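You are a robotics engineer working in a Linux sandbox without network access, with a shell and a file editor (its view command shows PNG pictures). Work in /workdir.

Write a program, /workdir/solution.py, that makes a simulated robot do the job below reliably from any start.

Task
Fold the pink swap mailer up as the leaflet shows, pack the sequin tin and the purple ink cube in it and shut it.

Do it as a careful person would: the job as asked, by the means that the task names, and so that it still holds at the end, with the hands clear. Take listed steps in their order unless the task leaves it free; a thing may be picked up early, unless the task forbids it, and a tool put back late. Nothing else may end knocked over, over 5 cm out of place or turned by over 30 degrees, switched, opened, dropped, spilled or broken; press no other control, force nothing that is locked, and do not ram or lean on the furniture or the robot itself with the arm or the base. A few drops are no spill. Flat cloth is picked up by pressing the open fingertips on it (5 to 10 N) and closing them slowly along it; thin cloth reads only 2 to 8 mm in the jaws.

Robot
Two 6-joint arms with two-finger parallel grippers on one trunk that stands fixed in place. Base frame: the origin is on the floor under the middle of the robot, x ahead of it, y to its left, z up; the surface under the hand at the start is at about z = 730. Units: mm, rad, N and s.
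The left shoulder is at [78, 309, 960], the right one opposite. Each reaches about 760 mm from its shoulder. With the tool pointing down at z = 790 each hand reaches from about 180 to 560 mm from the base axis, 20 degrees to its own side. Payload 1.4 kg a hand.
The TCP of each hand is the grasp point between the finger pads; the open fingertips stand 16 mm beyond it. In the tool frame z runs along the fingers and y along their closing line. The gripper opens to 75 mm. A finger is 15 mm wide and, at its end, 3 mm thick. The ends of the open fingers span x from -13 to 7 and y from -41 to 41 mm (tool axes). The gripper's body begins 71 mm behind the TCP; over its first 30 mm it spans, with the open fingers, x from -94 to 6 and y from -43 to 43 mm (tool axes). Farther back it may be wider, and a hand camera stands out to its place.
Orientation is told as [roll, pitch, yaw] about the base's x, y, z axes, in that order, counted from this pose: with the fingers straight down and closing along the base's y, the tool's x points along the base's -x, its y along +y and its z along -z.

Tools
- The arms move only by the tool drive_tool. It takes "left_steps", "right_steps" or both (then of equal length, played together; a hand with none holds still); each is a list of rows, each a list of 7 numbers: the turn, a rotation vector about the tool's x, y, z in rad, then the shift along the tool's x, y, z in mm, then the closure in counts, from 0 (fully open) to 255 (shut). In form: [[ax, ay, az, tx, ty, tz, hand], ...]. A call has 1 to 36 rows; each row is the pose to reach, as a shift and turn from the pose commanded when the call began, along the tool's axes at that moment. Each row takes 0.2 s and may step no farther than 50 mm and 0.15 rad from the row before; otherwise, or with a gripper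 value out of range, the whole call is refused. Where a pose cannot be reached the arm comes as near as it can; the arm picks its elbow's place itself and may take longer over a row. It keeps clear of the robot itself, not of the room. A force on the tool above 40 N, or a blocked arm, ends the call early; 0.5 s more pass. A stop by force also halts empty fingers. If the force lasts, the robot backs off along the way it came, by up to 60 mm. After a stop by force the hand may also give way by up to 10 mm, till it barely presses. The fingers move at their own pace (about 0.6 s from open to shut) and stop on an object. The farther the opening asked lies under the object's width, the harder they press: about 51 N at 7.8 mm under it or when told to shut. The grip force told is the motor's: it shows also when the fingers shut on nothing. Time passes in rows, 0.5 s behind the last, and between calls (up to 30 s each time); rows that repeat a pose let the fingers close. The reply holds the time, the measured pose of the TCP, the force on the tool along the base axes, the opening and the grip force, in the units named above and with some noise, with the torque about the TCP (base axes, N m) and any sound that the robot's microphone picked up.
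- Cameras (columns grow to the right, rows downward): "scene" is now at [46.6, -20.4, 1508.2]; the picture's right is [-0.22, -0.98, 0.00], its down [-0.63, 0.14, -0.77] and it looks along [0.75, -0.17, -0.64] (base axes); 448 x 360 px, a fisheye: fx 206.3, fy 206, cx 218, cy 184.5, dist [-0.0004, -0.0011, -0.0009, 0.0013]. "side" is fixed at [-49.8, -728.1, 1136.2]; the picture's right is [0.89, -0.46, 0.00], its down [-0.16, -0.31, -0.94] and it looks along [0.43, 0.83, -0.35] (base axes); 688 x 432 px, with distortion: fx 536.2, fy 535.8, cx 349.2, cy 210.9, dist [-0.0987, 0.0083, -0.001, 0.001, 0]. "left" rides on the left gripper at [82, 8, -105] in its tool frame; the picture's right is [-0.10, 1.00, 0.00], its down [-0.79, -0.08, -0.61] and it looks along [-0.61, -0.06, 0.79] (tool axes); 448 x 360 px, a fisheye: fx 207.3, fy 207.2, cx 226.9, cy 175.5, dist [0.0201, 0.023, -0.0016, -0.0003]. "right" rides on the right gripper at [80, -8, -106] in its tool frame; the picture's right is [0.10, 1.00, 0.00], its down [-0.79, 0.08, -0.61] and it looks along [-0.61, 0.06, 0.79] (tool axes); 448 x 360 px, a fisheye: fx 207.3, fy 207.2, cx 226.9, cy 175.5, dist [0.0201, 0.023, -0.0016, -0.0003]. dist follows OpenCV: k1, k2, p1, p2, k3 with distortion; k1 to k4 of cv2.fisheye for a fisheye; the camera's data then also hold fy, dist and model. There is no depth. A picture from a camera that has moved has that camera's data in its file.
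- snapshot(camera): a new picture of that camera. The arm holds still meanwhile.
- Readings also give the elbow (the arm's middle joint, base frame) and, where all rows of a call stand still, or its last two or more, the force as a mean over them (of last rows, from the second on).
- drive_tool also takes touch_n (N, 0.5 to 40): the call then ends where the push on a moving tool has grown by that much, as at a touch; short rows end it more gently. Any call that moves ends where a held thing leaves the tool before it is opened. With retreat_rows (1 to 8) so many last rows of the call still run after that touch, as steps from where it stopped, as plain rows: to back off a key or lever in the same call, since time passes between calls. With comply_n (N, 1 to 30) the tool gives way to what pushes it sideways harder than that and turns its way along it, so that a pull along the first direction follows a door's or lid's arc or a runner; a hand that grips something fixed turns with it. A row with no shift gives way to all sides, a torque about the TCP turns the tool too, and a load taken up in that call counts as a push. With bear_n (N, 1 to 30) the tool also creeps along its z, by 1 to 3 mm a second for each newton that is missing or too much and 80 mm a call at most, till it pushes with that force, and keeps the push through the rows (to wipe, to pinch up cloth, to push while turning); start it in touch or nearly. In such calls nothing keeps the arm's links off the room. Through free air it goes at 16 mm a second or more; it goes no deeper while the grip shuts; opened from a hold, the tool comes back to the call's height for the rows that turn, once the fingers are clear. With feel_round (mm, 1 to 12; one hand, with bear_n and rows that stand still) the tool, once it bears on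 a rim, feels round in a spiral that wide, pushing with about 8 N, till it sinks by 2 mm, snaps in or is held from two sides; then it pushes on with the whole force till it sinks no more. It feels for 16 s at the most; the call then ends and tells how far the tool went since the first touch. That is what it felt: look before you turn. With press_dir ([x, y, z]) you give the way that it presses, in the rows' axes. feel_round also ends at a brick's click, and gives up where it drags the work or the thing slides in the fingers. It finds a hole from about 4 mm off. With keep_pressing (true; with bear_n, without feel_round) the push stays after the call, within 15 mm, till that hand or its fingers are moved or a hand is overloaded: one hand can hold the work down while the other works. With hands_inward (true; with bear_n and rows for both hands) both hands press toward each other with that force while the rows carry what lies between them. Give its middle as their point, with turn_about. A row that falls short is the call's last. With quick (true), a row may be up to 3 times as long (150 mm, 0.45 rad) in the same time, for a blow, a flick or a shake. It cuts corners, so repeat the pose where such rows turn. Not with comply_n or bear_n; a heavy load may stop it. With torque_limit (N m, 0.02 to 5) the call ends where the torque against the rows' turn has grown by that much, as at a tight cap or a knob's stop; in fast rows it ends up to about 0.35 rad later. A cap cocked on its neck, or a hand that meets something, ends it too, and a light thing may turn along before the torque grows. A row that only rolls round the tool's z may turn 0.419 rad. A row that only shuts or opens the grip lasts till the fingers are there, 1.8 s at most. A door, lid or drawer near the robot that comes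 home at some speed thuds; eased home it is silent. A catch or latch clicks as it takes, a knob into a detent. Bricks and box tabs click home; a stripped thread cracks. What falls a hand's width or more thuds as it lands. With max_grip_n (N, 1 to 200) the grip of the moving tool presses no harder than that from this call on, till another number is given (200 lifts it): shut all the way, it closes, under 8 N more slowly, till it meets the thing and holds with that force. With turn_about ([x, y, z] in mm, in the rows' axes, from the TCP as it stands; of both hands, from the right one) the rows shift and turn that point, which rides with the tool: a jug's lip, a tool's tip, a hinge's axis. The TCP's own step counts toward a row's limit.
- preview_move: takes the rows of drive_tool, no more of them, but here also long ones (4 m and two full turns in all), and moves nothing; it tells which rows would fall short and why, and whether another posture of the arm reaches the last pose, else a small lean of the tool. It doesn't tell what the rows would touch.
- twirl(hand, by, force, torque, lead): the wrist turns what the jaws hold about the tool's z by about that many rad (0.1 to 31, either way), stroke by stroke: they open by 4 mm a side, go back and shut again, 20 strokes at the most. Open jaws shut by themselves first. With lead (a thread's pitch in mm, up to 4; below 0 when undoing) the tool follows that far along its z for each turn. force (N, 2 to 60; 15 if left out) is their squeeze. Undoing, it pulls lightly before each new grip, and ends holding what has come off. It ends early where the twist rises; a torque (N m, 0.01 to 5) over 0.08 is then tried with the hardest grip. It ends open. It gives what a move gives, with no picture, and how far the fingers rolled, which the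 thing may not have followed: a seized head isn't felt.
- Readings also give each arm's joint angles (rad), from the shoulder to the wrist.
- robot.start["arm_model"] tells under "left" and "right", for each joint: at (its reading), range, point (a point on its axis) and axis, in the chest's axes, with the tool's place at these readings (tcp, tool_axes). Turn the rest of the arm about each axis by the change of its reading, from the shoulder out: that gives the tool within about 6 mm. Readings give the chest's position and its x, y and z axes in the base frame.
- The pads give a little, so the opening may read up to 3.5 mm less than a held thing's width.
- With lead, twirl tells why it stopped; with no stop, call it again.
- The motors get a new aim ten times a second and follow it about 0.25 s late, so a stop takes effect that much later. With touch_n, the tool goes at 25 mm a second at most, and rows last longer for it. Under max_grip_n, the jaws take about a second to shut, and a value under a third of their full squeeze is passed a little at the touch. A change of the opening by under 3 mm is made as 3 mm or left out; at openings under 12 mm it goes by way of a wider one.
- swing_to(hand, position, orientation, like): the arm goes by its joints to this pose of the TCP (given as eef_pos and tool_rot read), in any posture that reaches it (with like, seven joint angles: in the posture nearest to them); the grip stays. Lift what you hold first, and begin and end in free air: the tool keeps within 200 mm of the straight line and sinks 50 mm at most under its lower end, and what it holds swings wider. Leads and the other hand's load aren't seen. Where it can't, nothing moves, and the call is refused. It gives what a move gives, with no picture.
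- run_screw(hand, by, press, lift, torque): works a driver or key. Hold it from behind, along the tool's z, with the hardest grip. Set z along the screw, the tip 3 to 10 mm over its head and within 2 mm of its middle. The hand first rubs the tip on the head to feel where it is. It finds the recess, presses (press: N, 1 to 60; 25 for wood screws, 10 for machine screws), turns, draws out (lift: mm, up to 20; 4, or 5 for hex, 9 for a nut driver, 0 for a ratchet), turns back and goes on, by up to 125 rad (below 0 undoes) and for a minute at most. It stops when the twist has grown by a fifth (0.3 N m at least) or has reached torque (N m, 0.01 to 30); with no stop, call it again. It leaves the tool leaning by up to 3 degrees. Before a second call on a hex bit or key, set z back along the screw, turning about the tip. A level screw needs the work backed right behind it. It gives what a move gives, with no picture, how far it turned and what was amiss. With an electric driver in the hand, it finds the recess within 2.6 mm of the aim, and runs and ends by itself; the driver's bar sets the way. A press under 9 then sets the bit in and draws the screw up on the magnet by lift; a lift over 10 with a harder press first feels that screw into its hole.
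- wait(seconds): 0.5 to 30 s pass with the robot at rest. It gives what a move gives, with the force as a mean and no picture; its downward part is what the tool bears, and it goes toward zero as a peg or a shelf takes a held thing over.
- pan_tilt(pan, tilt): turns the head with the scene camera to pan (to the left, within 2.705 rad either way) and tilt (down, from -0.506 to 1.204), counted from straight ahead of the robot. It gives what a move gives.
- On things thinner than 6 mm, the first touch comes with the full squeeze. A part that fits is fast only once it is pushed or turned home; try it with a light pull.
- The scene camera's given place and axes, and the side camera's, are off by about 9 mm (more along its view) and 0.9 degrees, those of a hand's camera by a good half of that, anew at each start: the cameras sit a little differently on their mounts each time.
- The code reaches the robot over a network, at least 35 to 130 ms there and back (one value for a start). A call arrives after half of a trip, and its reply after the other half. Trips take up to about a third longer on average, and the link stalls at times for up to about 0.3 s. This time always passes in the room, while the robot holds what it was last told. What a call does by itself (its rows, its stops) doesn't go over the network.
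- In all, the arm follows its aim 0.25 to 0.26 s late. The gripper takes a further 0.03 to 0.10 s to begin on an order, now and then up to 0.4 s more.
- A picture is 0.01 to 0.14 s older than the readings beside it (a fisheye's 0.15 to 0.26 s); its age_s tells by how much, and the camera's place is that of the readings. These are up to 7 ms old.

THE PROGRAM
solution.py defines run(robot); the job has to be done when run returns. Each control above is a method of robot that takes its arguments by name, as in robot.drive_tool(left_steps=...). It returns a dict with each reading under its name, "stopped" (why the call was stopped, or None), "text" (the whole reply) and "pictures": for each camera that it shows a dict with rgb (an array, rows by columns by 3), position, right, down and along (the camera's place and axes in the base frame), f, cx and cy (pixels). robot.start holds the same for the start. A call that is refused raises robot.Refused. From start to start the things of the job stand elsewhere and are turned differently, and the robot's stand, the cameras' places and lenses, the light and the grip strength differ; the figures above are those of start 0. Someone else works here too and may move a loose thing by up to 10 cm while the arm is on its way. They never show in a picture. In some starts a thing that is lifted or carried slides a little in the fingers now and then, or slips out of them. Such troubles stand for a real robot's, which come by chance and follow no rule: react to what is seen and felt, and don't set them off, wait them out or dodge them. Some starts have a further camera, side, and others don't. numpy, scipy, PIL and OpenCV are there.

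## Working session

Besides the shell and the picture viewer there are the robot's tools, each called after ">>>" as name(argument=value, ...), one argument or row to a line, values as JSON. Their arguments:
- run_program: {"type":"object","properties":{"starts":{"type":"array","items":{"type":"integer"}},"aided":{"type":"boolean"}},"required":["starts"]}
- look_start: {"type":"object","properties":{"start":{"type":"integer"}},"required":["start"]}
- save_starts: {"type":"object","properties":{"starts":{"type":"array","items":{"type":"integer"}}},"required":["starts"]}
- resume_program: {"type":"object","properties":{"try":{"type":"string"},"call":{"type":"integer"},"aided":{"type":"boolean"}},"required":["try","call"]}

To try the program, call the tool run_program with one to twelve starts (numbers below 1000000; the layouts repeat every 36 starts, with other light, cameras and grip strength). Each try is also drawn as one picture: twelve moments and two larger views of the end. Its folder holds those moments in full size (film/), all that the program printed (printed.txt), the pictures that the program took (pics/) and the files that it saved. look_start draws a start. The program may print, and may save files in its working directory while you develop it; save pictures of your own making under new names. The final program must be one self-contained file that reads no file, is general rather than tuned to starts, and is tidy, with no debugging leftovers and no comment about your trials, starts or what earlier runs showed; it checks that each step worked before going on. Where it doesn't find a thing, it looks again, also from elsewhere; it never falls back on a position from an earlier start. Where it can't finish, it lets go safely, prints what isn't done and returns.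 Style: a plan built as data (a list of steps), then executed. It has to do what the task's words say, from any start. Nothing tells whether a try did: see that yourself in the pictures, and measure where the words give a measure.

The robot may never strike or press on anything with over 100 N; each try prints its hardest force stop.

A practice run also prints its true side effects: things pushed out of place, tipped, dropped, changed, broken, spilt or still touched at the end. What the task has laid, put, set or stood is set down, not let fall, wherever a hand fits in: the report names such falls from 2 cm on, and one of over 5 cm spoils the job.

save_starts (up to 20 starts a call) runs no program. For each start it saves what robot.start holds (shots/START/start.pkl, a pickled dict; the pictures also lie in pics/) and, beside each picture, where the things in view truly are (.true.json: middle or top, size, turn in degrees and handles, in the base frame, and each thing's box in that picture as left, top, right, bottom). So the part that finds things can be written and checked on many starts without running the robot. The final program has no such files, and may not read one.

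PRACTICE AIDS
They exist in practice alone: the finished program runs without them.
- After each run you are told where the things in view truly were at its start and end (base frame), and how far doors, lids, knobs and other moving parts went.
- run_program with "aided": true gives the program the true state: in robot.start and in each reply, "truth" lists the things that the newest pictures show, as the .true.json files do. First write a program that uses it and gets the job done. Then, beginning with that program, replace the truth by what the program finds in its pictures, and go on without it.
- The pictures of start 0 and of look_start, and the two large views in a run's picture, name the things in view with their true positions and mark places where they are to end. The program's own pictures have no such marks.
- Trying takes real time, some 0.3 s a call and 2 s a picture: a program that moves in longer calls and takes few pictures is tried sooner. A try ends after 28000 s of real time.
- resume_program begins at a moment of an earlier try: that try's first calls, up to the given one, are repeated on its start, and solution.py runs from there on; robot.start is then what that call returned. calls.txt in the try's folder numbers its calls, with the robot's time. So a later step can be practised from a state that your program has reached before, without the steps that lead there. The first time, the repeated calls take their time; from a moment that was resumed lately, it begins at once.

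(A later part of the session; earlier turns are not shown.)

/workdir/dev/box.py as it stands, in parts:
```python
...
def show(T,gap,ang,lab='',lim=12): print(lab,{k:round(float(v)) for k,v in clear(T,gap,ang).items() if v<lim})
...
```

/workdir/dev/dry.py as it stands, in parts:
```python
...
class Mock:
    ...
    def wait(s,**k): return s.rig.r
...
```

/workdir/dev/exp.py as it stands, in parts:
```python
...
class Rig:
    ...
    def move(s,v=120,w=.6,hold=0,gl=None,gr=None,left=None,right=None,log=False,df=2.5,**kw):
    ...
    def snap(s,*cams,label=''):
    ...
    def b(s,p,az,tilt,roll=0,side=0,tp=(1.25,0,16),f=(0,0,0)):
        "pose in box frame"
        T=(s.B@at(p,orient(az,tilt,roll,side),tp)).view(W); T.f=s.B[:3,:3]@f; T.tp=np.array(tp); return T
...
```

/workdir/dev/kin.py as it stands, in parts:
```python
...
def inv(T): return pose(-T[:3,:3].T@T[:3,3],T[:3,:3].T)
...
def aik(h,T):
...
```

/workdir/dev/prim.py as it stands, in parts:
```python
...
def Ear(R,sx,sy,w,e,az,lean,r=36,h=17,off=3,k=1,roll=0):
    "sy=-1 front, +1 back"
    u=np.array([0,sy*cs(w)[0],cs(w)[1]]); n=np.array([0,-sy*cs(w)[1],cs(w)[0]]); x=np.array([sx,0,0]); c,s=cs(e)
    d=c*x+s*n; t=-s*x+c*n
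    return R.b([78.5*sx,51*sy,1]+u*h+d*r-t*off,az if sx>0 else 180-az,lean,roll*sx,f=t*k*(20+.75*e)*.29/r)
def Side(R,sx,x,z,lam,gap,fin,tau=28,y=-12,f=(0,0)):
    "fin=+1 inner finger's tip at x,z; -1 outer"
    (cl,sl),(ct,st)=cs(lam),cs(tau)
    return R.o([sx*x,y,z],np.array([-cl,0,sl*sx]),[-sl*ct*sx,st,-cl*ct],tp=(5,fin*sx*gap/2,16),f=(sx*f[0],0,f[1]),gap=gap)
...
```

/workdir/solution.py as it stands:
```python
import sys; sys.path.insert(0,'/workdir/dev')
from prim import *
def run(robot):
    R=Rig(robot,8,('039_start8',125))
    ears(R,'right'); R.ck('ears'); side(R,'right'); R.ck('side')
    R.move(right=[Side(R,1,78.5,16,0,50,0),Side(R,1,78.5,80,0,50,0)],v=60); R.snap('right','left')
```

```bash
cd /workdir && cat dev/exp.py dev/prim.py dev/dry.py
```

```text
"""quick rig for physics experiments on start 8 / 2 (aided, stored calibration)"""
import pickle,os,time,sys
from util import *
from kin import *
from cal3 import gen
from fing import fitfing
from tmpl import delta
H=('left','right')
def lerp(A,B,t): return pose(A[:3,3]+(B[:3,3]-A[:3,3])*t,Rot.from_rotvec(rotvec(B[:3,:3]@A[:3,:3].T)*t).as_matrix()@A[:3,:3])
def at(p,R,tp=(1.25,0,16)): return pose(np.array(p,float)-R@np.array(tp),R)
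def short(n): return ''.join(w[0] for w in n[17:].split()).upper()
KP=np.array([80,80,80,10,10,10.])*1000
class W(np.ndarray):
    f=np.zeros(3); tp=np.array([1.25,0,16])
class Rig:
    def __init__(s,robot,st,resume=None):
        s.robot=robot; s0=pickle.load(open(f'/workdir/shots/{st}/start.pkl','rb')); cal=pickle.load(open('/workdir/dev/cal.pkl','rb'))
        s.K={h:chain(s0,h) for h in H}; s.x={h:cal[st,h][0] for h in H}; s.M={};s.D={}
        for h in H:
            M=cal[st,h][1]; s.M[h]=delta(M,fitfing(s0['pictures'][h],M,74.9)[0]); s.D[h]=M@inv(s.M[h])
        s.cmd={h:pose(s0[h+'_eef_pos'],rpy(s0[h+'_tool_rot'])) for h in H}; s.g={h:0 for h in H}; s.q={h:s.K[h].at for h in H}
        s.f={h:np.zeros(3) for h in H}; s.qc=dict(s.q); s.r=s0; s.n=0; s.B=boxT(truth(st)['pink swap mailer']); s.shots=[]; s.tp={}; s.ang={}
        if resume:
            s.cmd,s.g,s.q,s.r,s.n,s.B,*f=pickle.load(open(f'/workdir/runs/{resume[0]}/ck_{resume[1]}.pkl','rb'))
            if f: s.f=f[0]
    def ck(s,name=None):
        pickle.dump((s.cmd,s.g,s.q,s.r,s.n,s.B,s.f),open(f'ck_{name or s.n}.pkl','wb'))
        if name: print('CK',name,s.n)
    def wait(s,t): s.robot.wait(seconds=t); s.n+=1
    def true(s,h,q): return gen(s.K[h],q,s.x[h],np.zeros(6))[0]@s.D[h]
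    def now(s,h): return s.true(h,np.array(s.r[h+'_joint angles'])[JOINTS])
    def aim(s,h): return s.true(h,s.q[h])
    def ik(s,h,T,q):
        for _ in range(5):
            q,e=s.K[h].ik(T@inv(s.true(h,q))@s.K[h].fk(q),q)
        if e>.5: raise RuntimeError(f'no ik {h} {T[:3,3]} {q} {e}')
        return q
    def move(s,v=120,w=.6,hold=0,gl=None,gr=None,left=None,right=None,log=False,df=2.5,**kw):
        WP={h:([s.aim(h)]+([p] if isinstance(p,np.ndarray) else list(p))) for h,p in zip(H,(left,right)) if p is not None}
        for h,g in zip(H,(gl,gr)):
            if g is not None:
                s.g[h]=g
                if h not in WP: WP[h]=[s.aim(h)]*max([2]+[len(x) for x in WP.values()])
        GG={h:[] for h in WP}; rows={h:[] for h in WP}; QQ={h:[] for h in WP}
        for i in range(len(next(iter(WP.values())))-1):
            n=max(int(max(np.linalg.norm(P[i][:3,3]-P[i+1][:3,3])/v,np.linalg.norm(rotvec(P[i][:3,:3].T@P[i+1][:3,:3]))/w)/.2)+1 for P in WP.values())
            n=max([n]+[int(np.linalg.norm(getattr(P[i+1],'f',np.zeros(3))-s.f[h])/df)+1 for h,P in WP.items() if P[0] is not P[1]])
            for h,P in WP.items():
                for k in range(1,n+1):
                    s.q[h]=s.ik(h,lerp(P[i],P[i+1],k/n),s.q[h])
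                    f1=getattr(P[i+1],'f',np.zeros(3)) if not (len(P)>1 and P[0] is P[1]) else s.f[h]
                    s.f[h]=s.f[h]+(f1-s.f[h])/(n-k+1)
                    F,PP,A=s.K[h].frames(s.q[h]); s.tp[h]=getattr(P[i+1],'tp',[1.25,0,16]); c=F[:3,3]+F[:3,:3]@s.tp[h]
                    s.qc[h]=s.q[h]+np.cross(A,c-PP)@s.f[h]/KP
                    rows[h].append(s.K[h].fk(s.qc[h])); QQ[h].append(s.qc[h])
                    if getattr(P[i+1],'gap',None) is not None: s.g[h]+=(255*(1-P[i+1].gap/75)-s.g[h])/(n-k+1)
                    GG[h].append(int(round(s.g[h])))
        G=[]
        for k in range(len(rows[h])):
            a,b=[balls(s.K[h],QQ[h][k] if h in WP else s.q[h]) for h in H]; G.append([gap_arms(a,b),gap_slab(a),gap_slab(b),gap_table(a)+15,gap_table(b)+15])
        if np.min(G)<12: print('NEAR line',sys._getframe(1).f_lineno,np.min(G,0).round(),file=sys.stderr)
        for h in WP: rows[h]+=rows[h][-1:]*hold; GG[h]+=GG[h][-1:]*hold
        for i in range(0,len(rows[h]),36):
            a={}
            for h in WP:
                a[h+'_steps']=[[*rotvec((D:=inv(s.cmd[h])@T)[:3,:3]),*D[:3,3],g] for T,g in zip(rows[h][i:i+36],GG[h][i:])]; s.cmd[h]=rows[h][i:i+36][-1]
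            s.r=s.robot.drive_tool(**a,**kw); s.n+=1
            ex={k:v for k,v in s.r.items() if 'sound' in k or 'heard' in k}
            if ex: print('SOUND',ex)
            for k,t in s.r.items():
                if 'out of reach' in k:
                    raise SystemError('SHORT '+k[:5]+t[:120])
            if s.r['stopped']:
                print('STOP',s.r['stopped'])
                for h in H: s.cmd[h]=pose(s.r[h+'_eef_pos'],rpy(s.r[h+'_tool_rot'])); s.q[h]=np.array(s.r[h+'_joint angles'])[JOINTS]; s.f[h]=np.zeros(3)
                break
        s.ck()
        if log:
            for h in WP: s.rep(h)
    def rep(s,h):
        q=np.array(s.r[h+'_joint angles'])[JOINTS]; F,P,A=s.K[h].frames(q)
        open('/workdir/dev/stiff.txt','a').write(' '.join(map(str,np.r_[q-s.qc[h],np.cross(A,F[:3,3]-P)@s.r[h+'_force']/1000+A@s.r[h+'_wrist_torque']]))+'\n')
        Bi=inv(s.B); tp=np.r_[s.tp[h],1]; A,N=Bi@s.aim(h),Bi@s.now(h)
        print(' ',h[0],'aim',(A@tp)[:3].round(1),'dev',((N-A)@tp)[:3].round(1),np.degrees(rotvec(N[:3,:3]@A[:3,:3].T)).round(1),'F',(Bi[:3,:3]@s.r[h+'_force']).round(1),'gap',s.r[h+'_finger_gap'])
    def snap(s,*cams,label=''):
        A={};m=None
        for c in cams:
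            r=s.robot.snapshot(camera=c); s.n+=1; p=r['pictures'][c]
            for t in r.get('truth',[]):
                if 'now' in t and 'mailer' in t['name']: A[short(t['name'])]=int(t['now'])
                if t['name']=='pink swap mailer': m=t; s.B=boxT(t)
            im=p['rgb']
            if c in H: im=im[::-1,::-1][60:,24:424]
            else:
                u,v=proj(p,s.B[:3,3]+[0,0,40]); k=1.35 if c=='side' else 2.6
                im=cv2.warpAffine(im,np.array([[k,0,200-k*u],[0,k,150-k*v]]),(400,300),flags=cv2.INTER_CUBIC)
            im=np.ascontiguousarray((255*(im/255.)**.75).astype(np.uint8)); cv2.putText(im,f'{s.n} {label}',(4,16),0,.55,(255,255,0),2); s.shots.append(im)
        s.ang.update(A); s.ck()
        print(s.n,label,m and (m['centre'],m['yaw'],m['tilt']),' '.join(f'{k}={v}' for k,v in sorted(A.items()) if v))
        save('/workdir/dev/sheet.jpg',grid(s.shots[-16:],4 if len(s.shots)>9 else 3))
    def b(s,p,az,tilt,roll=0,side=0,tp=(1.25,0,16),f=(0,0,0)):
        "pose in box frame"
        T=(s.B@at(p,orient(az,tilt,roll,side),tp)).view(W); T.f=s.B[:3,:3]@f; T.tp=np.array(tp); return T
    def o(s,p,y,z,tp=(1.25,0,16),f=(0,0,0),gap=None):
        "box frame, closing axis y and finger direction z"
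        z=np.array(z,float); z/=np.linalg.norm(z); y=y-z*(z@y); y/=np.linalg.norm(y)
        T=(s.B@at(p,np.c_[np.cross(y,z),y,z],tp)).view(W); T.f=s.B[:3,:3]@f; T.tp=np.array(tp); T.gap=gap; return T
    def w(s,p,az,tilt,roll=0,side=0,tp=(1.25,0,16),f=(0,0,0)):
        "pose in base frame, z over the table"
        T=at(np.add(p,[0,0,730]),orient(az,tilt,roll,side),tp).view(W); T.f=np.array(f,float); T.tp=np.array(tp); return T
    def nat(s,h,p,tilt,f=(0,0,0),roll=0):
        return s.w(p,np.degrees(np.arctan2(p[1]-(300 if h=='left' else -300),p[0]-60)),tilt,roll,f=f)
    def drag(s,pl,pr,goal,N=5,mu=.5):
        B0=s.B; B1=boxT(dict(yaw=goal[2],centre=[*goal[:2],0])); c=np.r_[(np.add(pl,pr))/2,0]; C=pose(c,np.eye(3)); Wp={}
        for h,p in zip(H,(pl,pr)):
            P=np.array([(lerp(B0@C,B1@C,t)@inv(C)@[*p,2.5,1])[:3]-[0,0,730] for t in np.linspace(0,1,9)]); V=np.gradient(P,axis=0); V/=np.linalg.norm(V,axis=1)[:,None]
            Wp[h]=[s.nat(h,P[0]+[0,0,25],20),s.nat(h,P[0],20),s.nat(h,P[0],20,(0,0,-N))]+[s.nat(h,p,20,v*mu*N-[0,0,N]) for p,v in zip(P,V)]+[s.nat(h,P[-1],20,(0,0,-N)),s.nat(h,P[-1],20),s.nat(h,P[-1]+[0,0,30],20)]
        s.move(**{h:Wp[h][:1] for h in H},gl=255,gr=255); s.move(**{h:Wp[h][1:] for h in H},v=60)
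from exp import *
cs=lambda a:np.array((np.cos(np.radians(a)),np.sin(np.radians(a))))
def Hd(R,w,r,x=-60,al=35,gap=None,dz=0,f=(0,0,0)):
    c,s=cs(w); u=np.array([0,-c,s]); return R.o([x,-51-r*c,r*s+1+dz],np.array([0,s,c])*np.sign(al),-u*cs(al)[0]+[cs(al)[1],0,0],gap=gap,f=f)
def Ear(R,sx,sy,w,e,az,lean,r=36,h=17,off=3,k=1,roll=0):
    "sy=-1 front, +1 back"
    u=np.array([0,sy*cs(w)[0],cs(w)[1]]); n=np.array([0,-sy*cs(w)[1],cs(w)[0]]); x=np.array([sx,0,0]); c,s=cs(e)
    d=c*x+s*n; t=-s*x+c*n
    return R.b([78.5*sx,51*sy,1]+u*h+d*r-t*off,az if sx>0 else 180-az,lean,roll*sx,f=t*k*(20+.75*e)*.29/r)
def Side(R,sx,x,z,lam,gap,fin,tau=28,y=-12,f=(0,0)):
    "fin=+1 inner finger's tip at x,z; -1 outer"
    (cl,sl),(ct,st)=cs(lam),cs(tau)
    return R.o([sx*x,y,z],np.array([-cl,0,sl*sx]),[-sl*ct*sx,st,-cl*ct],tp=(5,fin*sx*gap/2,16),f=(sx*f[0],0,f[1]),gap=gap)
def ears(R,h,wb=77):
    sx=1 if h=='right' else -1
    b=lambda p,az,lean,roll=0:R.b([p[0]*sx,*p[1:]],az if sx>0 else 180-az,lean,roll*sx)
    BE=lambda e,**k:Ear(R,sx,1,wb,e,np.interp(e,[45,90,120,150],[195,178,160,130]),np.interp(e,[90,150],[50,35]),roll=-105,**k)
    R.move(**{h:[b([170,30,60],190,48,-105),b([160,85,25],195,50,-105)],'g'+h[0]:255})
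    R.move(**{h:[BE(0,off=20,k=0)]+[BE(e) for e in (0,30,60,90,120,145)]},v=70,hold=10,log=True); R.snap(h)
    R.move(**{h:[BE(e,k=0,off=6) for e in (120,90,60)]+[b([150,0,40],180,45,-90),b([150,-85,30],130,35)]}); R.snap(h)
    R.move(**{h:[Ear(R,sx,-1,88,0,130,35,off=18,k=0)]+[Ear(R,sx,-1,88,e,130+e*.42,35) for e in (0,30,60,90,120,142)]},v=70,hold=10,log=True)
    R.move(**{h:[Ear(R,sx,-1,88,e,180,35,k=0,off=6) for e in (120,90,60)]+[b([150,-20,50],170,40)]}); R.snap(*H)
def side(R,h):
    sx=1 if h=='right' else -1; o=H[h=='left']
    L0=R.aim(o); L1=L0.copy(); L1[2,3]+=30; B=R.B
    S=lambda *a,**k:Side(R,sx,*a,**k)
    R.move(**{o:[L1,L1],h:[S(215,50,50,0,0,tau=10),S(215,10,50,0,0,tau=10)]})
    R.move(**{h:[S(200,5,50,0,0,tau=10),S(166,5,50,0,0,tau=10)]})
    R.move(**{o:[L0],h:[S(165,22,50,0,0,tau=15)]})
    R.move(**{h:[S(150,50,50,0,0,tau=20,f=(-.3,.3)),S(125,72,50,0,0,f=(-.5,.2)),S(100,82,50,20,1,f=(-.8,0)),S(75,80,50,48,1,f=(-.8,-.5))]},v=70); R.snap(*H); R.B=B
    R.move(**{h:[S(83,38,50,50,-1,f=(-1.5,-.7)),S(83,38,25,45,-1,f=(-1,-1)),S(83,33,0,36,-1,f=(-1,-1))]},v=50,log=True); R.snap(*H); R.B=B
    R.move(**{h:[S(83,22,0,30,-1,f=(-.5,-1.5)),S(83,14,0,22,-1,f=(-.5,-1.5))]},v=30,log=True); R.snap(*H); R.B=B
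    R.move(**{h:[S(78.5,14,0,3,0,f=(-.5,-1))]},hold=5,log=True); R.snap(*H); R.B=B
import sys,os,runpy,io,contextlib; sys.path.insert(0,'/workdir/dev'); os.chdir('/tmp')
import exp,numpy as np
class Mock:
    def drive_tool(s,**k):
        for h in exp.H:
            if h+'_steps' in k:
                r=np.vstack([np.zeros(7),k[h+'_steps']]); d=np.diff(r,axis=0)
                assert np.linalg.norm(d[:,3:6],axis=1).max()<50 and np.linalg.norm(d[:,:3],axis=1).max()<.15,d
        return s.rig.r
    def wait(s,**k): return s.rig.r
    def pan_tilt(s,**k): return s.rig.r
init=exp.Rig.__init__
def ini(s,robot,*a,**k): init(s,robot,*a,**k); robot.rig=s; s.r['stopped']=None
exp.Rig.__init__=ini; exp.Rig.snap=lambda s,*a,**k:None; exp.Rig.rep=lambda s,h:None
with contextlib.redirect_stdout(io.StringIO()): runpy.run_path('/workdir/solution.py')['run'](Mock())
print('dry ok')
```

```bash
cd /workdir && cat dev/kin.py dev/box.py
```

```text
import numpy as np
from scipy.spatial.transform import Rotation as Rot
R0=np.diag([-1.,1,-1])
JOINTS=[0,1,3,4,5,6]
def pose(p,R):
    T=np.eye(4); T[:3,:3]=R; T[:3,3]=p; return T
def rpy(a): return Rot.from_euler('xyz',a).as_matrix()@R0
def inv(T): return pose(-T[:3,:3].T@T[:3,3],T[:3,:3].T)
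def turn(axis,a):
    x,y,z=axis; K=np.array([[0,-z,y],[z,0,-x],[-y,x,0]])
    return np.eye(3)+np.sin(a)*K+(1-np.cos(a))*K@K
def rotvec(R): return Rot.from_matrix(R).as_rotvec()
class Chain:
    def __init__(s,m,chest):
        s.at=np.array(m['at'])[JOINTS]; s.range=np.array(m['range'])[JOINTS]
        s.point=np.array(m['point'])[JOINTS]@chest[:3,:3].T+chest[:3,3]
        s.axis=np.array(m['axis'])[JOINTS]@chest[:3,:3].T; s.axis/=np.linalg.norm(s.axis,axis=1)[:,None]
        s.tool=chest@pose(m['tcp'],Rot.from_matrix(np.array(m['tool_axes']).T).as_matrix())
    def frames(s,q):
        R=np.eye(3); p=np.zeros(3); P=[];A=[]
        for c,a,d in zip(s.point,s.axis,q-s.at):
            P.append(R@c+p); A.append(R@a); R=R@turn(a,d); p=P[-1]-R@c
        return pose(p,R)@s.tool,np.array(P),np.array(A)
    def fk(s,q): return s.frames(q)[0]
    def ik(s,T,q,n=30):
        q=np.array(q,float)
        for _ in range(n):
            F,P,A=s.frames(q)
            e=np.r_[T[:3,3]-F[:3,3],200*rotvec(T[:3,:3]@F[:3,:3].T)]
            if np.linalg.norm(e)<0.02: break
            J=np.vstack([np.cross(A,F[:3,3]-P).T,200*A.T])
            d=np.linalg.solve(J.T@J+9*np.eye(6),J.T@e); d*=min(1,0.5/abs(d).max())
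            q=np.clip(q+d,s.range[:,0],s.range[:,1])
        return q,np.linalg.norm(e)
def chain(start,h):
    return Chain(start['arm_model'][h],pose(start['chest position'],np.array(start['chest axes']).T))
def orient(az,tilt,roll=0,side=0):
    "fingers lean out by tilt toward azimuth az, hand rolled about its own z"
    return Rot.from_euler('ZYX',[az,-tilt,side],degrees=True).as_matrix()@turn([0,0,1],np.radians(roll))@R0
BALLS=[np.array(b,float) for b in (
 [(1,0,10,7),(-6,0,-14,13),(-20,0,-45,24),(-6,32,-78,10),(-6,-32,-78,10),(-86,33,-78,11),(-86,-33,-78,11),(-44,0,-85,32),(-44,0,-120,33),(-44,0,-155,33),(10,0,-120,10),(35,0,-120,7),(60,0,-120,7),(88,0,-118,18)],
 [(3,12,65,39),(3,-12,65,39),(72,12,19,22),(72,-12,19,22),(72,12,-15,22),(72,-12,-15,22),(35,0,17,31)],
 [(-50,0,0,34),(-100,0,10,34),(-160,0,12,40),(-220,0,0,36)])]
RAD=np.concatenate([b[:,3] for b in BALLS])
def balls(k,q):
    F,P,A=k.frames(q); u=P[3]-P[2]; u/=np.linalg.norm(u)
    w=(F@[-44,0,-166,1])[:3]; x=(P[4]-w)/39.5; z=(P[3]-w)/74.2; y=np.cross(z,x)
    return np.vstack([BALLS[0][:,:3]@F[:3,:3].T+F[:3,3],BALLS[1][:,:3]@[x,y,z]+w,BALLS[2][:,:3]@[u,y,np.cross(u,y)]+P[3]])
def gap_arms(a,b): return (np.linalg.norm(a[:,None]-b,axis=2)-RAD-RAD[:,None]).min()
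def gap_slab(a):
    u,v=a[:,0]-164,a[:,2]-865
    return (np.hypot(np.maximum(u,0),np.maximum(v,0))+np.minimum(np.maximum(u,v),0)-RAD).min()
def gap_table(a): return (a[3:,2]-RAD[3:]-730).min()
LIM=np.array([[-2.5,2.5],[-1.536,2.059],[.035,3.054],[-1.536,1.536],[.035,3.107],[-2.059,2.059]])
def aik(h,T):
    "closed form, right-arm convention for both arms"
    T=np.asarray(T); R=T[...,:3,:3]; w=T[...,:3,3]+R@[-44,0,-166.]-[60,300 if h=='left' else -300,960]
    q1=np.arctan2(w[...,1],w[...,0]); c,s=np.cos(q1)[...,None],np.sin(q1)[...,None]
    X,Y,Z=c*R[...,0,:]+s*R[...,1,:],c*R[...,1,:]-s*R[...,0,:],R[...,2,:]
    q5=np.arccos(np.clip(Y[...,2],-1,1)); ph=np.arctan2(X[...,2],Z[...,2])%(2*np.pi); q6=np.arctan2(Y[...,0],Y[...,1])
    r=np.hypot(w[...,0],w[...,1])-20-74*np.sin(ph); z=w[...,2]-74*np.cos(ph)
    k=(r*r+z*z-264**2-252.2**2)/(2*264*252.2); e=np.arccos(np.clip(k,-1,1))
    q2=np.arctan2(r,z)-np.arctan2(252.2*np.sin(e),264+252.2*np.cos(e)); q3=e+np.arctan2(60,245)
    q=np.stack([q1,q2,q3,ph-q2-q3,q5,q6],-1)
    return q,np.minimum(np.minimum(q-LIM[:,0],LIM[:,1]-q).min(-1),np.where(k<1,e-.2,1-k-.2))
from kin import *
import cv2
def mirror(P): return [(-x,y) for x,y in P[::-1]]
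def whole(P): return P+mirror(P)
PANELS={'base':(None,None,whole([(80.8,-51),(80.8,51)])),
 'front':('base',(0,-51),whole([(4.5,-89),(10.3,-95),(11,-98.7),(78.5,-98.7),(78.5,-51)])),
 'back':('base',(0,51),whole([(78.5,51),(78.5,99)])),
 'lid':('back',(0,99),whole([(72.3,99),(72.3,198.5)])),
 'tuck':('lid',(0,198.5),whole([(67.8,198.5),(67.8,218),(65.2,227.9),(60.5,234.3),(54.5,238.3),(46,240.4)]))}
EAR=[(78.5,53),(121,53),(124.4,57),(124.4,82),(100,96),(78.5,97.5)]
for n,s in (('R',1),('L',-1)):
    for k,(par,x,P) in {'front ear':('front',78.5,[(x,-y) for x,y in EAR[::-1]]),'back ear':('back',78.5,EAR),
      'wing':('lid',72.3,[(72.3,101),(85.3,106),(93,113.1),(99.6,121.7),(105.3,130.8),(111.6,143),(111.6,180),(72.3,193.5)]),
      'outer':('base',80.8,[(80.8,-52),(128.8,-52),(128.8,52),(80.8,52)]),'top':(n+'outer',128.8,[(128.8,-49),(133.7,-49),(133.7,49),(128.8,49)]),
      'inner':(n+'top',133.7,[(133.7,-48.7),(179,-45.8),(179,45.8),(133.7,48.7)])}.items():
        PANELS[n+k]=(par,(s*x,0),P if s>0 else mirror(P))
def place(ang):
    F={'base':pose([0,0,.75],np.eye(3))}
    for k,(par,h,P) in PANELS.items():
        if par:
            c=np.array([*h,0.]); R=turn(np.cross(c/np.linalg.norm(c),[0,0,1]),np.radians(ang.get(k,0))); F[k]=F[par]@pose(c-R@c,R)
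    return F
def hand_pts(gap):
    P=[]
    for s in np.r_[0:30:2.,30:88:4.]:
        t=np.interp(s,[0,28,68,87],[2.4,7.5,24,28])
        for x in np.linspace(-4-.95*s,6.5,4+int(s/4)):
            for y in np.linspace(0,t,2+int(t/5)): P+=[(x,min(gap/2+y,max(43,gap/2+12)),16-s),(x,-min(gap/2+y,max(43,gap/2+12)),16-s)]
    P+=[(x,y,z) for x in np.linspace(-94,6,21) for y in np.linspace(-43,43,19) for z in (-71,-80,-90)]
    d=np.random.default_rng(0).normal(size=(120,3)); d/=np.linalg.norm(d,axis=1)[:,None]
    return np.vstack([P]+[b[:3]+b[3]*d for b in BALLS[0][7:]])
def clear(T,gap,ang):
    "T: tool in box frame -> distance to each panel"
    X=hand_pts(gap)@T[:3,:3].T+T[:3,3]; out={'table':X[:,2].min()}
    for k,F in place(ang).items():
        L=(X-F[:3,3])@F[:3,:3]; P=cv2.convexHull(np.float32(PANELS[k][2]))[:,0]; E=np.roll(P,-1,0)-P; N=np.c_[E[:,1],-E[:,0]]/np.linalg.norm(E,axis=1)[:,None]
        out[k]=np.hypot(np.maximum(((L[:,None,:2]-P)*N).sum(2).max(1),0),L[:,2]).min()
    return out
def show(T,gap,ang,lab='',lim=12): print(lab,{k:round(float(v)) for k,v in clear(T,gap,ang).items() if v<lim})
import functools
hand_pts=functools.lru_cache(hand_pts)
HULL={}
for k in PANELS:
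    P=cv2.convexHull(np.float32(PANELS[k][2]))[:,0]; E=np.roll(P,-1,0)-P; N=np.c_[E[:,1],-E[:,0]]/np.linalg.norm(E,axis=1)[:,None]; HULL[k]=N,(N*P).sum(1)
def score(T,gap,F,target,stride=3):
    Hp=hand_pts(gap)[::stride]; X=Hp@T[:3,:3].T+T[:3,3]; s=16-Hp[:,2]; out={'table':X[s>20,2].min()}
    for k,f in F.items():
        L=(X-f[:3,3])@f[:3,:3]; N,b=HULL[k]; d=np.hypot(np.maximum((L[:,:2]@N.T-b).max(1),0),L[:,2])
        out[k]=d[s>20].min()*1.5 if k in target else d.min()
    return out
```

```bash
cd /workdir && cat > /tmp/t1.py <<'E'
import sys; sys.path.insert(0,'/workdir/dev')
from prim import *
import box
R=Rig(None,8,('039_start8',125))
ang=dict(front=88,back=77,lid=16)
Bi=inv(R.B)
def chk(T,lab,e=0):
    q,m=aik('right',np.asarray(T)); a=dict(ang); a['Rback ear']=e
    box.show(Bi@np.asarray(T),0,a,f'{lab} m={m:.2f} q={q.round(2)}',lim=14)
for az in (170,180,185,190,195):
    chk(R.b([160,85,25],az,50,-105),f'app {az}')
    chk(Ear(R,1,1,77,0,az,50,roll=-105,off=20),f'off20 {az}')
    chk(Ear(R,1,1,77,0,az,50,roll=-105),f'e0 {az}')
    chk(Ear(R,1,1,77,30,az,50,roll=-105),f'e30 {az}',30)
    chk(Ear(R,1,1,77,60,az,50,roll=-105),f'e60 {az}',60)
E
python3 /tmp/t1.py
```

```text
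app 170 m=0.68 q=[-0.03  1.14  1.23  0.6   0.71  0.49] {}
off20 170 m=0.70 q=[0.07 1.11 1.36 0.39 0.73 0.63] {'table': 10, 'Rback ear': 10}
e0 170 m=0.70 q=[0.07 1.05 1.48 0.34 0.73 0.63] {'Rback ear': 0}
e30 170 m=0.70 q=[0.08 0.98 1.6  0.27 0.74 0.64] {'Rback ear': 1}
e60 170 m=0.71 q=[0.11 0.94 1.69 0.19 0.74 0.69] {'Rback ear': 0}
app 180 m=0.39 q=[-0.02  1.33  0.83  1.    0.7   0.23] {}
off20 180 m=0.58 q=[0.07 1.26 1.02 0.77 0.7  0.37] {'table': 10, 'Rback ear': 12}
e0 180 m=0.67 q=[0.08 1.18 1.18 0.69 0.7  0.38] {'Rback ear': 0}
e30 180 m=0.67 q=[0.09 1.1  1.33 0.61 0.7  0.39] {'Rback ear': 0}
e60 180 m=0.67 q=[0.11 1.04 1.44 0.52 0.71 0.44] {'Rback ear': 0}
app 185 m=0.01 q=[-0.01  1.51  0.45  1.29  0.7   0.11] {}
off20 185 m=0.34 q=[0.08 1.38 0.78 0.99 0.7  0.25] {'table': 10, 'Rback ear': 13}
e0 185 m=0.55 q=[0.08 1.27 0.99 0.89 0.7  0.25] {'Rback ear': 0}
e30 185 m=0.66 q=[0.09 1.18 1.17 0.79 0.7  0.27] {'Rback ear': 0}
e60 185 m=0.66 q=[0.12 1.11 1.29 0.7  0.7  0.31] {'Rback ear': 0}
app 190 m=-0.32 q=[ 0.    1.62  0.24  1.49  0.72 -0.  ] {}
off20 190 m=-0.20 q=[0.09 1.64 0.24 1.36 0.7  0.13] {'table': 10}
e0 190 m=0.31 q=[0.09 1.39 0.75 1.11 0.7  0.13] {'Rback ear': 1}
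e30 190 m=0.54 q=[0.1  1.27 0.98 0.98 0.7  0.15] {'Rback ear': 0}
e60 190 m=0.66 q=[0.13 1.19 1.13 0.88 0.7  0.19] {'Rback ear': 0}
app 195 m=-0.47 q=[ 0.01  1.62  0.24  1.57  0.73 -0.11] {}
off20 195 m=-0.35 q=[0.1  1.64 0.24 1.45 0.71 0.01] {'table': 10}
e0 195 m=-0.22 q=[0.1  1.63 0.24 1.46 0.71 0.01] {'Rback ear': 1}
e30 195 m=0.30 q=[0.11 1.38 0.74 1.19 0.71 0.03] {'Rback ear': 0}
e60 195 m=0.47 q=[0.14 1.28 0.94 1.07 0.71 0.07] {'Rback ear': 0}
```

```bash
cd /workdir && sed -i 's/\[195,178,160,130\]/[177,172,158,130]/; s/b(\[170,30,60\],190,48,-105),b(\[160,85,25\],195,50,-105)/b([170,30,60],172,48,-105),b([160,85,25],172,50,-105)/' dev/prim.py && python3 dev/dry.py && cat >> /tmp/t1.py <<'E'
print()
for e in (60,90,105,120,135,145):
    chk(Ear(R,1,1,77,e,np.interp(e,[45,90,120,150],[177,172,158,130]),np.interp(e,[90,150],[50,35]),roll=-105),f'e{e}',e)
E
python3 /tmp/t1.py | tail -7
```

```text
dry ok

e60 m=0.68 q=[0.11 0.99 1.56 0.37 0.72 0.56] {'Rback ear': 0}
e90 m=0.71 q=[0.15 0.94 1.68 0.19 0.75 0.7 ] {'Rback ear': 0}
e105 m=0.83 q=[0.19 0.87 1.8  0.04 0.86 0.88] {'Rback ear': 1, 'Rwing': 12}
e120 m=0.95 q=[ 0.24  0.82  1.87 -0.04  0.99  1.03] {'Rback ear': 1, 'Rwing': 4}
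e135 m=0.75 q=[ 0.3   0.75  1.98 -0.17  1.19  1.31] {'Rback ear': 1, 'Rwing': 5}
e145 m=0.58 q=[ 0.35  0.73  2.02 -0.19  1.32  1.48] {'Rback ear': 1, 'Rwing': 5}
```

>>> resume_program(
  try="039_start8",
  call=125,
  aided=true,
)

```text
start 8: the program ran to its end; ended at 247 s after 27 calls; force stops 0; side effects: swap box front is still touched; picture: runs/041_start8/film.png
truly, at the start (base frame, mm): pink swap mailer middle [347.0, 42.0, 731.0], turned -96.0 degrees; sequin tin middle [397.0, -184.0, 739.0], turned -117.0 degrees; pink swap mailer inside top [351.0, 42.0, 732.0], turned -96.0 degrees; purple ink cube middle [545.0, 195.0, 739.0], turned 31.0 degrees; pink swap mailer right inner wall middle [331.0, -114.0, 731.0], turned to -0.0 degrees (shut 90.0, open 0.0); pink swap mailer right wall top middle [334.0, -88.0, 731.0], turned to -0.0 degrees (shut 90.0, open 0.0); pink swap mailer right outer wall middle [336.0, -62.0, 731.0], turned to -0.0 degrees (shut 90.0, open 0.0); pink swap mailer left inner wall middle [363.0, 198.0, 731.0], turned to -0.0 degrees (shut 90.0, open 0.0); pink swap mailer left wall top middle [360.0, 173.0, 731.0], turned to -0.0 degrees (shut 90.0, open 0.0); pink swap mailer right front ear middle [264.0, -50.0, 731.0], turned to -0.0 degrees (shut 90.0, open 0.0); pink swap mailer left outer wall middle [357.0, 147.0, 731.0], turned to -0.0 degrees (shut 90.0, open 0.0); pink swap mailer left front ear middle [284.0, 149.0, 731.0], turned to -0.0 degrees (shut 90.0, open 0.0); pink swap mailer right back ear middle [410.0, -65.0, 731.0], turned to 0.0 degrees (shut 90.0, open 0.0); pink swap mailer left back ear middle [430.0, 134.0, 731.0], turned to 0.0 degrees (shut 90.0, open 0.0);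 pink swap mailer front wall middle [273.0, 50.0, 731.0], turned to 0.0 degrees (shut 90.0, open 0.0); pink swap mailer right lid wing middle [488.0, -63.0, 731.0], turned to 0.0 degrees (shut 90.0, open 0.0)
truly, at the end (base frame, mm): pink swap mailer middle [444.0, 1.0, 731.0], turned -90.0 degrees; sequin tin middle [561.0, -282.0, 739.0], turned -117.0 degrees; pink swap mailer inside top [448.0, 1.0, 732.0], turned -90.0 degrees; purple ink cube middle [499.0, 342.0, 739.0], turned 42.0 degrees; pink swap mailer left front ear middle [392.0, 101.0, 754.0], turned to 0.1 degrees (shut 90.0, open 0.0); pink swap mailer right inner wall middle [444.0, -91.0, 786.0], turned to 66.1 degrees (shut 90.0, open 0.0); pink swap mailer right front ear middle [414.0, -79.0, 755.0], turned to 84.9 degrees (shut 90.0, open 0.0); pink swap mailer front wall middle [392.0, 1.0, 755.0], turned to 87.2 degrees (shut 90.0, open 0.0); pink swap mailer left outer wall middle [444.0, 106.0, 731.0], turned to 0.5 degrees (shut 90.0, open 0.0); pink swap mailer right outer wall middle [444.0, -95.0, 750.0], turned to 51.0 degrees (shut 90.0, open 0.0); pink swap mailer right lid wing middle [508.0, -89.0, 829.0], turned to 0.2 degrees (shut 90.0, open 0.0); pink swap mailer right back ear middle [481.0, -81.0, 759.0], turned to 80.8 degrees (shut 90.0, open 0.0); pink swap mailer left wall top middle [444.0, 132.0, 732.0], turned to -0.0 degrees (shut 90.0, open 0.0); pink swap mailer left inner wall middle [444.0, 158.0, 732.0], turned to -0.0 degrees (shut 90.0, open 0.0); pink swap mailer lid middle [508.0, 1.0, 827.0], turned to 16.6 degrees (shut 90.0, open 0.0); pink swap mailer left back ear middle [502.0, 101.0, 752.0], turned to -1.3 degrees (shut 90.0, open 0.0)
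truly, parts that move: pink swap mailer right inner wall turns from 90 (shut) to 0 (open) degrees: -0 at the start, -0.9 to 123.3 on the way, 66.1 at the end; pink swap mailer right wall top turns from 90 (shut) to 0 (open) degrees: -0 at the start, -1.1 to 47.5 on the way, 29.3 at the end; pink swap mailer right outer wall turns from 90 (shut) to 0 (open) degrees: -0 at the start, -0 to 90.5 on the way, 51 at the end; pink swap mailer left inner wall turns from 90 (shut) to 0 (open) degrees: -0 at the start, -0 to -0 on the way, -0 at the end; pink swap mailer left wall top turns from 90 (shut) to 0 (open) degrees: -0 at the start, -0 to -0 on the way, -0 at the end; pink swap mailer right front ear turns from 90 (shut) to 0 (open) degrees: -0 at the start, -0 to 153.9 on the way, 84.9 at the end; pink swap mailer left outer wall turns from 90 (shut) to 0 (open) degrees: -0 at the start, -0 to 0.5 on the way, 0.5 at the end; pink swap mailer left front ear turns from 90 (shut) to 0 (open) degrees: -0 at the start, -0 to 0.1 on the way, 0.1 at the end
  r aim [50.7 32.3 22.8] dev [-0.6  2.8  0.3] [ 0.3  0.4 -0.1] F [ 0.   0.1 -1. ] gap 0.0
128  ([443.0, -2.0, 732.0], -90.0, 1) BW=72 FW=87 L=16 RBE=146
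130  ([443.0, -2.0, 732.0], -90.0, 1) BW=72 FW=87 LBE=-1
  r aim [ 52.  -27.1  18.8] dev [ 0.9 -4.  -0.2] [-0.8 -0.1 -0.5] F [ 1.5 -0.4  0.7] gap 0.0
134  ([445.0, -1.0, 731.0], -90.0, 0) FW=87 LBE=-1 RBE=80 RFE=84
CK ears 134
140  ([442.0, 2.0, 731.0], -90.0, 0) FW=87 LBE=-1 RBE=89 RFE=89 RIW=6 ROW=88 RWT=6
  r aim [ 83. -12.  33.] dev [-5.5  1.8  3.9] [0.4 1.5 0.3] F [0.2 0.5 0.4] gap 35.0
143  ([442.0, 2.0, 731.0], -90.0, 0) BW=72 FW=87 L=16 RBE=95 RFE=89 RIW=67 ROW=90 RWT=47
  r aim [ 83. -12.  14.] dev [-5.8  4.4 15.2] [0.9 0.7 0.1] F [ 2.2 -2.8  9.9] gap 22.0
146  ([443.0, 2.0, 731.0], -90.0, 0) BW=72 FW=87 RBE=92 RFE=91 RIW=105 ROW=90 RWT=35
  r aim [ 78.5 -12.   14. ] dev [-5.9  5.5 15.3] [ 1.2  0.8 -0.3] F [ 1.3 -3.1  9.1] gap 9.8
149  ([443.0, 3.0, 731.0], -90.0, 0) BW=73 FW=87 RBE=89 RFE=89 RIW=123 ROW=90 RWT=42
CK side 149
152  ([444.0, 1.0, 731.0], -90.0, 0) FW=87 L=16 LBE=-1 RBE=80 RFE=84 RIW=66 ROW=51
```

View /workdir/dev/sheet.jpg

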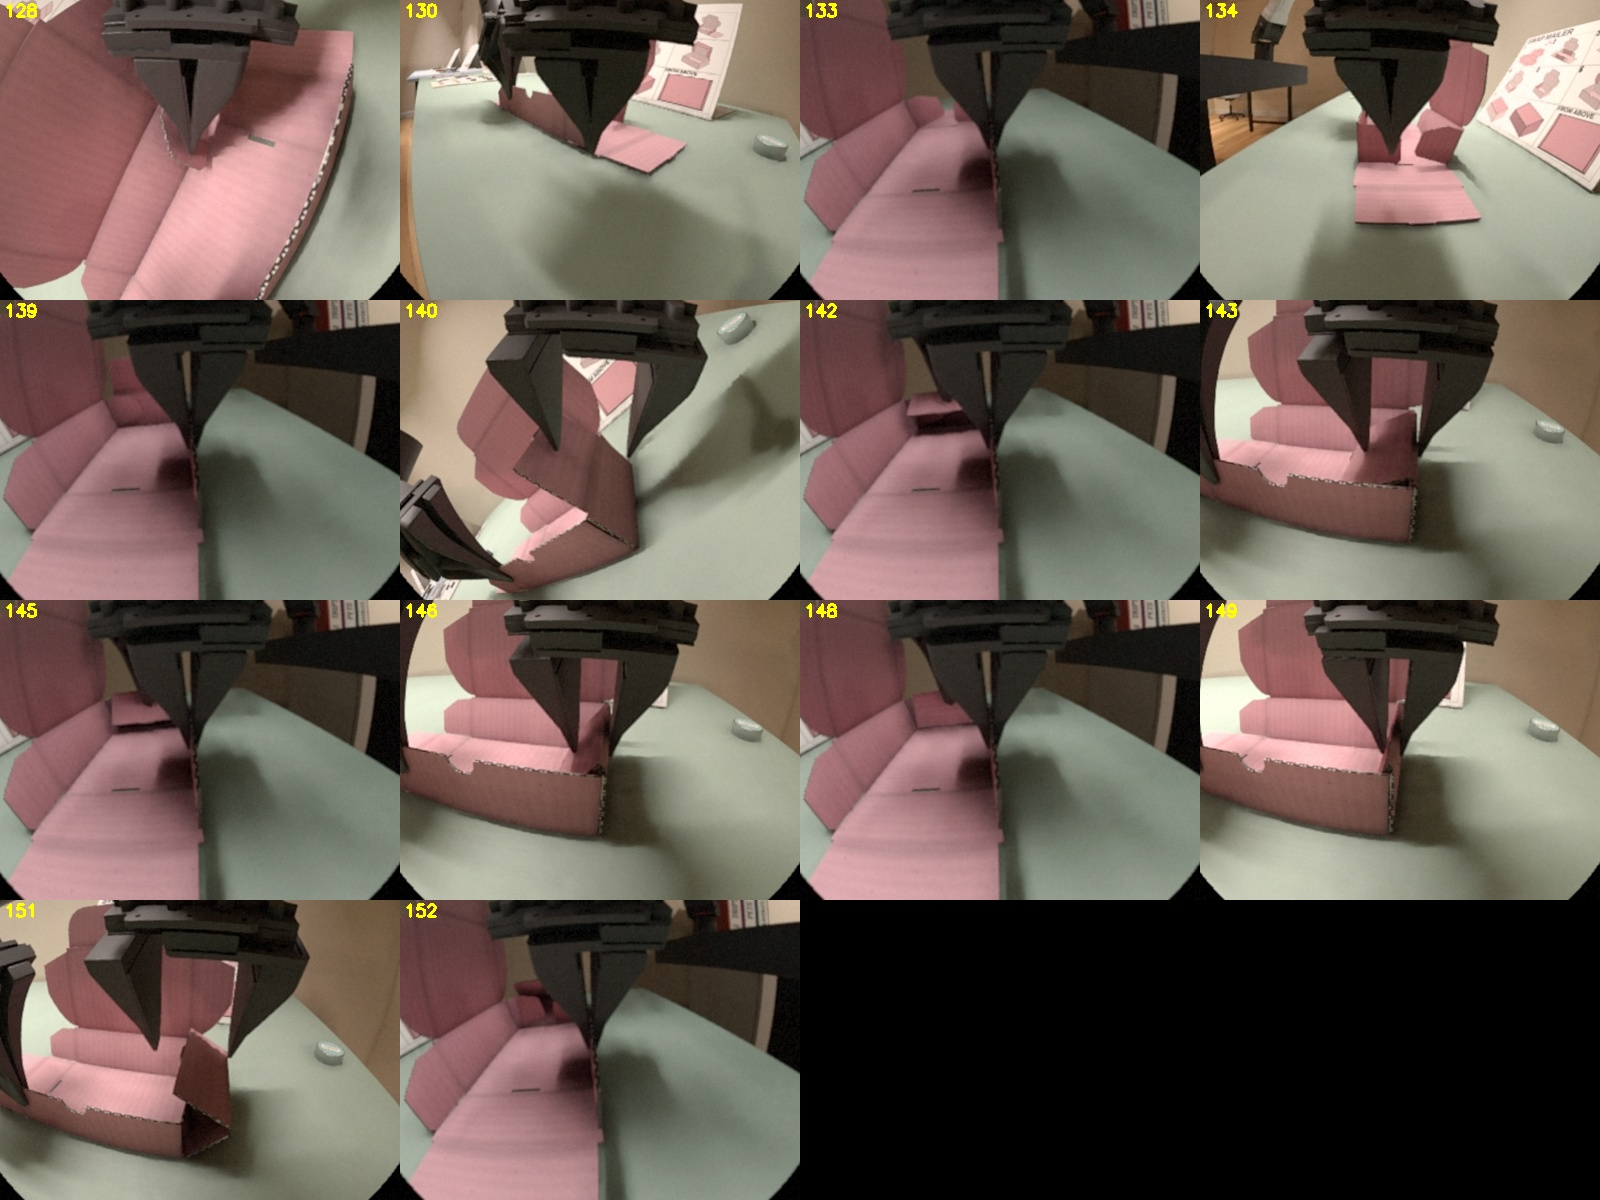

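```bash
cd /workdir
cat > solution.py <<'E'
import sys; sys.path.insert(0,'/workdir/dev')
from prim import *
def run(robot):
    R=Rig(robot,8,('041_start8',140)); h='right'
    S=lambda *a,**k:Side(R,1,*a,**k)
    R.move(right=[S(62,72,30,25,1,f=(-1.5,-.7)),S(52,58,0,25,1,f=(-.5,-1.5))],v=40,log=True); R.snap(h)
    R.move(right=[S(77,50,0,25,-1,f=(-.5,-2)),S(77,50,0,25,-1,f=(-.5,-15))],v=30,log=True); R.snap(h)
    for i in range(3):
        R.wait(5); R.snap(h)
    R.move(right=[S(77,50,0,25,-1,f=(-.5,-25))],v=30,log=True); R.snap(h)
    R.wait(5); R.snap(h)
    R.move(right=[S(77,50,0,25,-1,f=(k,-20)) for k in (3,-3)*3],v=30,log=True); R.snap(h,'side')
E
python3 dev/dry.py
```

```text
dry ok
```

>>> resume_program(
  try="041_start8",
  call=140,
  aided=true,
)

```text
start 8: the program ran to its end; ended at 271 s after 17 calls; force stops 0; side effects: swap box front is still touched; swap box right inner is still touched; picture: runs/042_start8/film.png
truly, at the start (base frame, mm): pink swap mailer middle [347.0, 42.0, 731.0], turned -96.0 degrees; sequin tin middle [397.0, -184.0, 739.0], turned -117.0 degrees; pink swap mailer inside top [351.0, 42.0, 732.0], turned -96.0 degrees; purple ink cube middle [545.0, 195.0, 739.0], turned 31.0 degrees; pink swap mailer right inner wall middle [331.0, -114.0, 731.0], turned to -0.0 degrees (shut 90.0, open 0.0); pink swap mailer right wall top middle [334.0, -88.0, 731.0], turned to -0.0 degrees (shut 90.0, open 0.0); pink swap mailer right outer wall middle [336.0, -62.0, 731.0], turned to -0.0 degrees (shut 90.0, open 0.0); pink swap mailer left inner wall middle [363.0, 198.0, 731.0], turned to -0.0 degrees (shut 90.0, open 0.0); pink swap mailer left wall top middle [360.0, 173.0, 731.0], turned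 to -0.0 degrees (shut 90.0, open 0.0); pink swap mailer right front ear middle [264.0, -50.0, 731.0], turned to -0.0 degrees (shut 90.0, open 0.0); pink swap mailer left outer wall middle [357.0, 147.0, 731.0], turned to -0.0 degrees (shut 90.0, open 0.0); pink swap mailer left front ear middle [284.0, 149.0, 731.0], turned to -0.0 degrees (shut 90.0, open 0.0); pink swap mailer right back ear middle [410.0, -65.0, 731.0], turned to 0.0 degrees (shut 90.0, open 0.0); pink swap mailer left back ear middle [430.0, 134.0, 731.0], turned to 0.0 degrees (shut 90.0, open 0.0); pink swap mailer front wall middle [273.0, 50.0, 731.0], turned to 0.0 degrees (shut 90.0, open 0.0); pink swap mailer right lid wing middle [488.0, -63.0, 731.0], turned to 0.0 degrees (shut 90.0, open 0.0)
truly, at the end (base frame, mm): pink swap mailer middle [421.0, -15.0, 731.0], turned -94.0 degrees; sequin tin middle [561.0, -282.0, 739.0], turned -117.0 degrees; pink swap mailer inside top [425.0, -15.0, 732.0], turned -94.0 degrees; purple ink cube middle [499.0, 342.0, 739.0], turned 42.0 degrees; pink swap mailer right front ear middle [386.0, -91.0, 754.0], turned to 89.4 degrees (shut 90.0, open 0.0); pink swap mailer right inner wall middle [416.0, -84.0, 761.0], turned to 112.6 degrees (shut 90.0, open 0.0); pink swap mailer right outer wall middle [415.0, -95.0, 755.0], turned to 89.5 degrees (shut 90.0, open 0.0); pink swap mailer left front ear middle [377.0, 89.0, 753.0], turned to 0.1 degrees (shut 90.0, open 0.0); pink swap mailer right wall top middle [415.0, -94.0, 781.0], turned to 45.9 degrees (shut 90.0, open 0.0); pink swap mailer right back ear middle [449.0, -96.0, 758.0], turned to 89.3 degrees (shut 90.0, open 0.0); pink swap mailer front wall middle [369.0, -11.0, 755.0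], turned to 89.4 degrees (shut 90.0, open 0.0); pink swap mailer left outer wall middle [428.0, 90.0, 731.0], turned to 0.5 degrees (shut 90.0, open 0.0); pink swap mailer left wall top middle [430.0, 116.0, 731.0], turned to -0.0 degrees (shut 90.0, open 0.0); pink swap mailer left inner wall middle [432.0, 142.0, 732.0], turned to -0.0 degrees (shut 90.0, open 0.0); pink swap mailer left back ear middle [484.0, 81.0, 753.0], turned to -1.3 degrees (shut 90.0, open 0.0); pink swap mailer back wall middle [476.0, -19.0, 755.0], turned to 78.3 degrees (shut 90.0, open 0.0)
truly, parts that move: pink swap mailer right inner wall turns from 90 (shut) to 0 (open) degrees: -0 at the start, -0.9 to 112.7 on the way, 112.6 at the end; pink swap mailer right wall top turns from 90 (shut) to 0 (open) degrees: -0 at the start, -1.1 to 58.1 on the way, 45.9 at the end; pink swap mailer right outer wall turns from 90 (shut) to 0 (open) degrees: -0 at the start, -0 to 90.6 on the way, 89.5 at the end; pink swap mailer left inner wall turns from 90 (shut) to 0 (open) degrees: -0 at the start, -0 to -0 on the way, -0 at the end; pink swap mailer left wall top turns from 90 (shut) to 0 (open) degrees: -0 at the start, -0 to -0 on the way, -0 at the end; pink swap mailer right front ear turns from 90 (shut) to 0 (open) degrees: -0 at the start, -0 to 153.9 on the way, 89.4 at the end; pink swap mailer left outer wall turns from 90 (shut) to 0 (open) degrees: -0 at the start, -0 to 0.5 on the way, 0.5 at the end; pink swap mailer left front ear turns from 90 (shut) to 0 (open) degrees: -0 at the start, -0 to 0.1 on the way, 0.1 at the end
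  r aim [ 52. -12.  58.] dev [ 7.   0.2 -0.4] [-0.  -0.8 -0.6] F [ 1.9 -0.9  2.1] gap 24.5
142  ([442.0, 2.0, 731.0], -90.0, 0) FW=87 L=16 RBE=98 RFE=90 RIW=12 ROW=90 RWT=58
  r aim [ 77. -12.  50.] dev [  5.2 -16.  -21.7] [-4.2 -0.  -0.2] F [-0.7  0.7  5.2] gap 25.0
144  ([442.0, 2.0, 731.0], -90.0, 0) BW=72 FW=87 RBE=89 RFE=89 RIW=101 ROW=89 RWT=37
146  ([440.0, 0.0, 731.0], -91.0, 0) BW=73 FW=88 RBE=89 RFE=89 RIW=105 ROW=89 RWT=36
148  ([439.0, -1.0, 731.0], -91.0, 0) BW=74 FW=88 RBE=89 RFE=89 RIW=105 ROW=89 RWT=38
150  ([439.0, -2.0, 731.0], -91.0, 0) BW=75 FW=88 RBE=89 RFE=89 RIW=105 ROW=89 RWT=39
  r aim [ 77. -12.  50.] dev [  7.  -31.4 -38. ] [-8.   0.3 -0.5] F [-0.9  2.5  9.4] gap 25.0
152  ([437.0, -4.0, 731.0], -91.0, 0) BW=76 FW=87 LBE=-1 RBE=89 RFE=89 RIW=111 ROW=89 RWT=40
154  ([435.0, -5.0, 731.0], -92.0, 0) BW=77 FW=87 LBE=-1 RBE=89 RFE=89 RIW=110 ROW=89 RWT=43
  r aim [ 77. -12.  50.] dev [ 13.4 -39.2 -44. ] [-9.6 -1.5 -0.3] F [1.3 3.2 1.4] gap 24.5
157  ([421.0, -15.0, 731.0], -94.0, 0) BW=78 FW=89 LBE=-1 RBE=89 RFE=89 RIW=112 ROW=89 RWT=45
```

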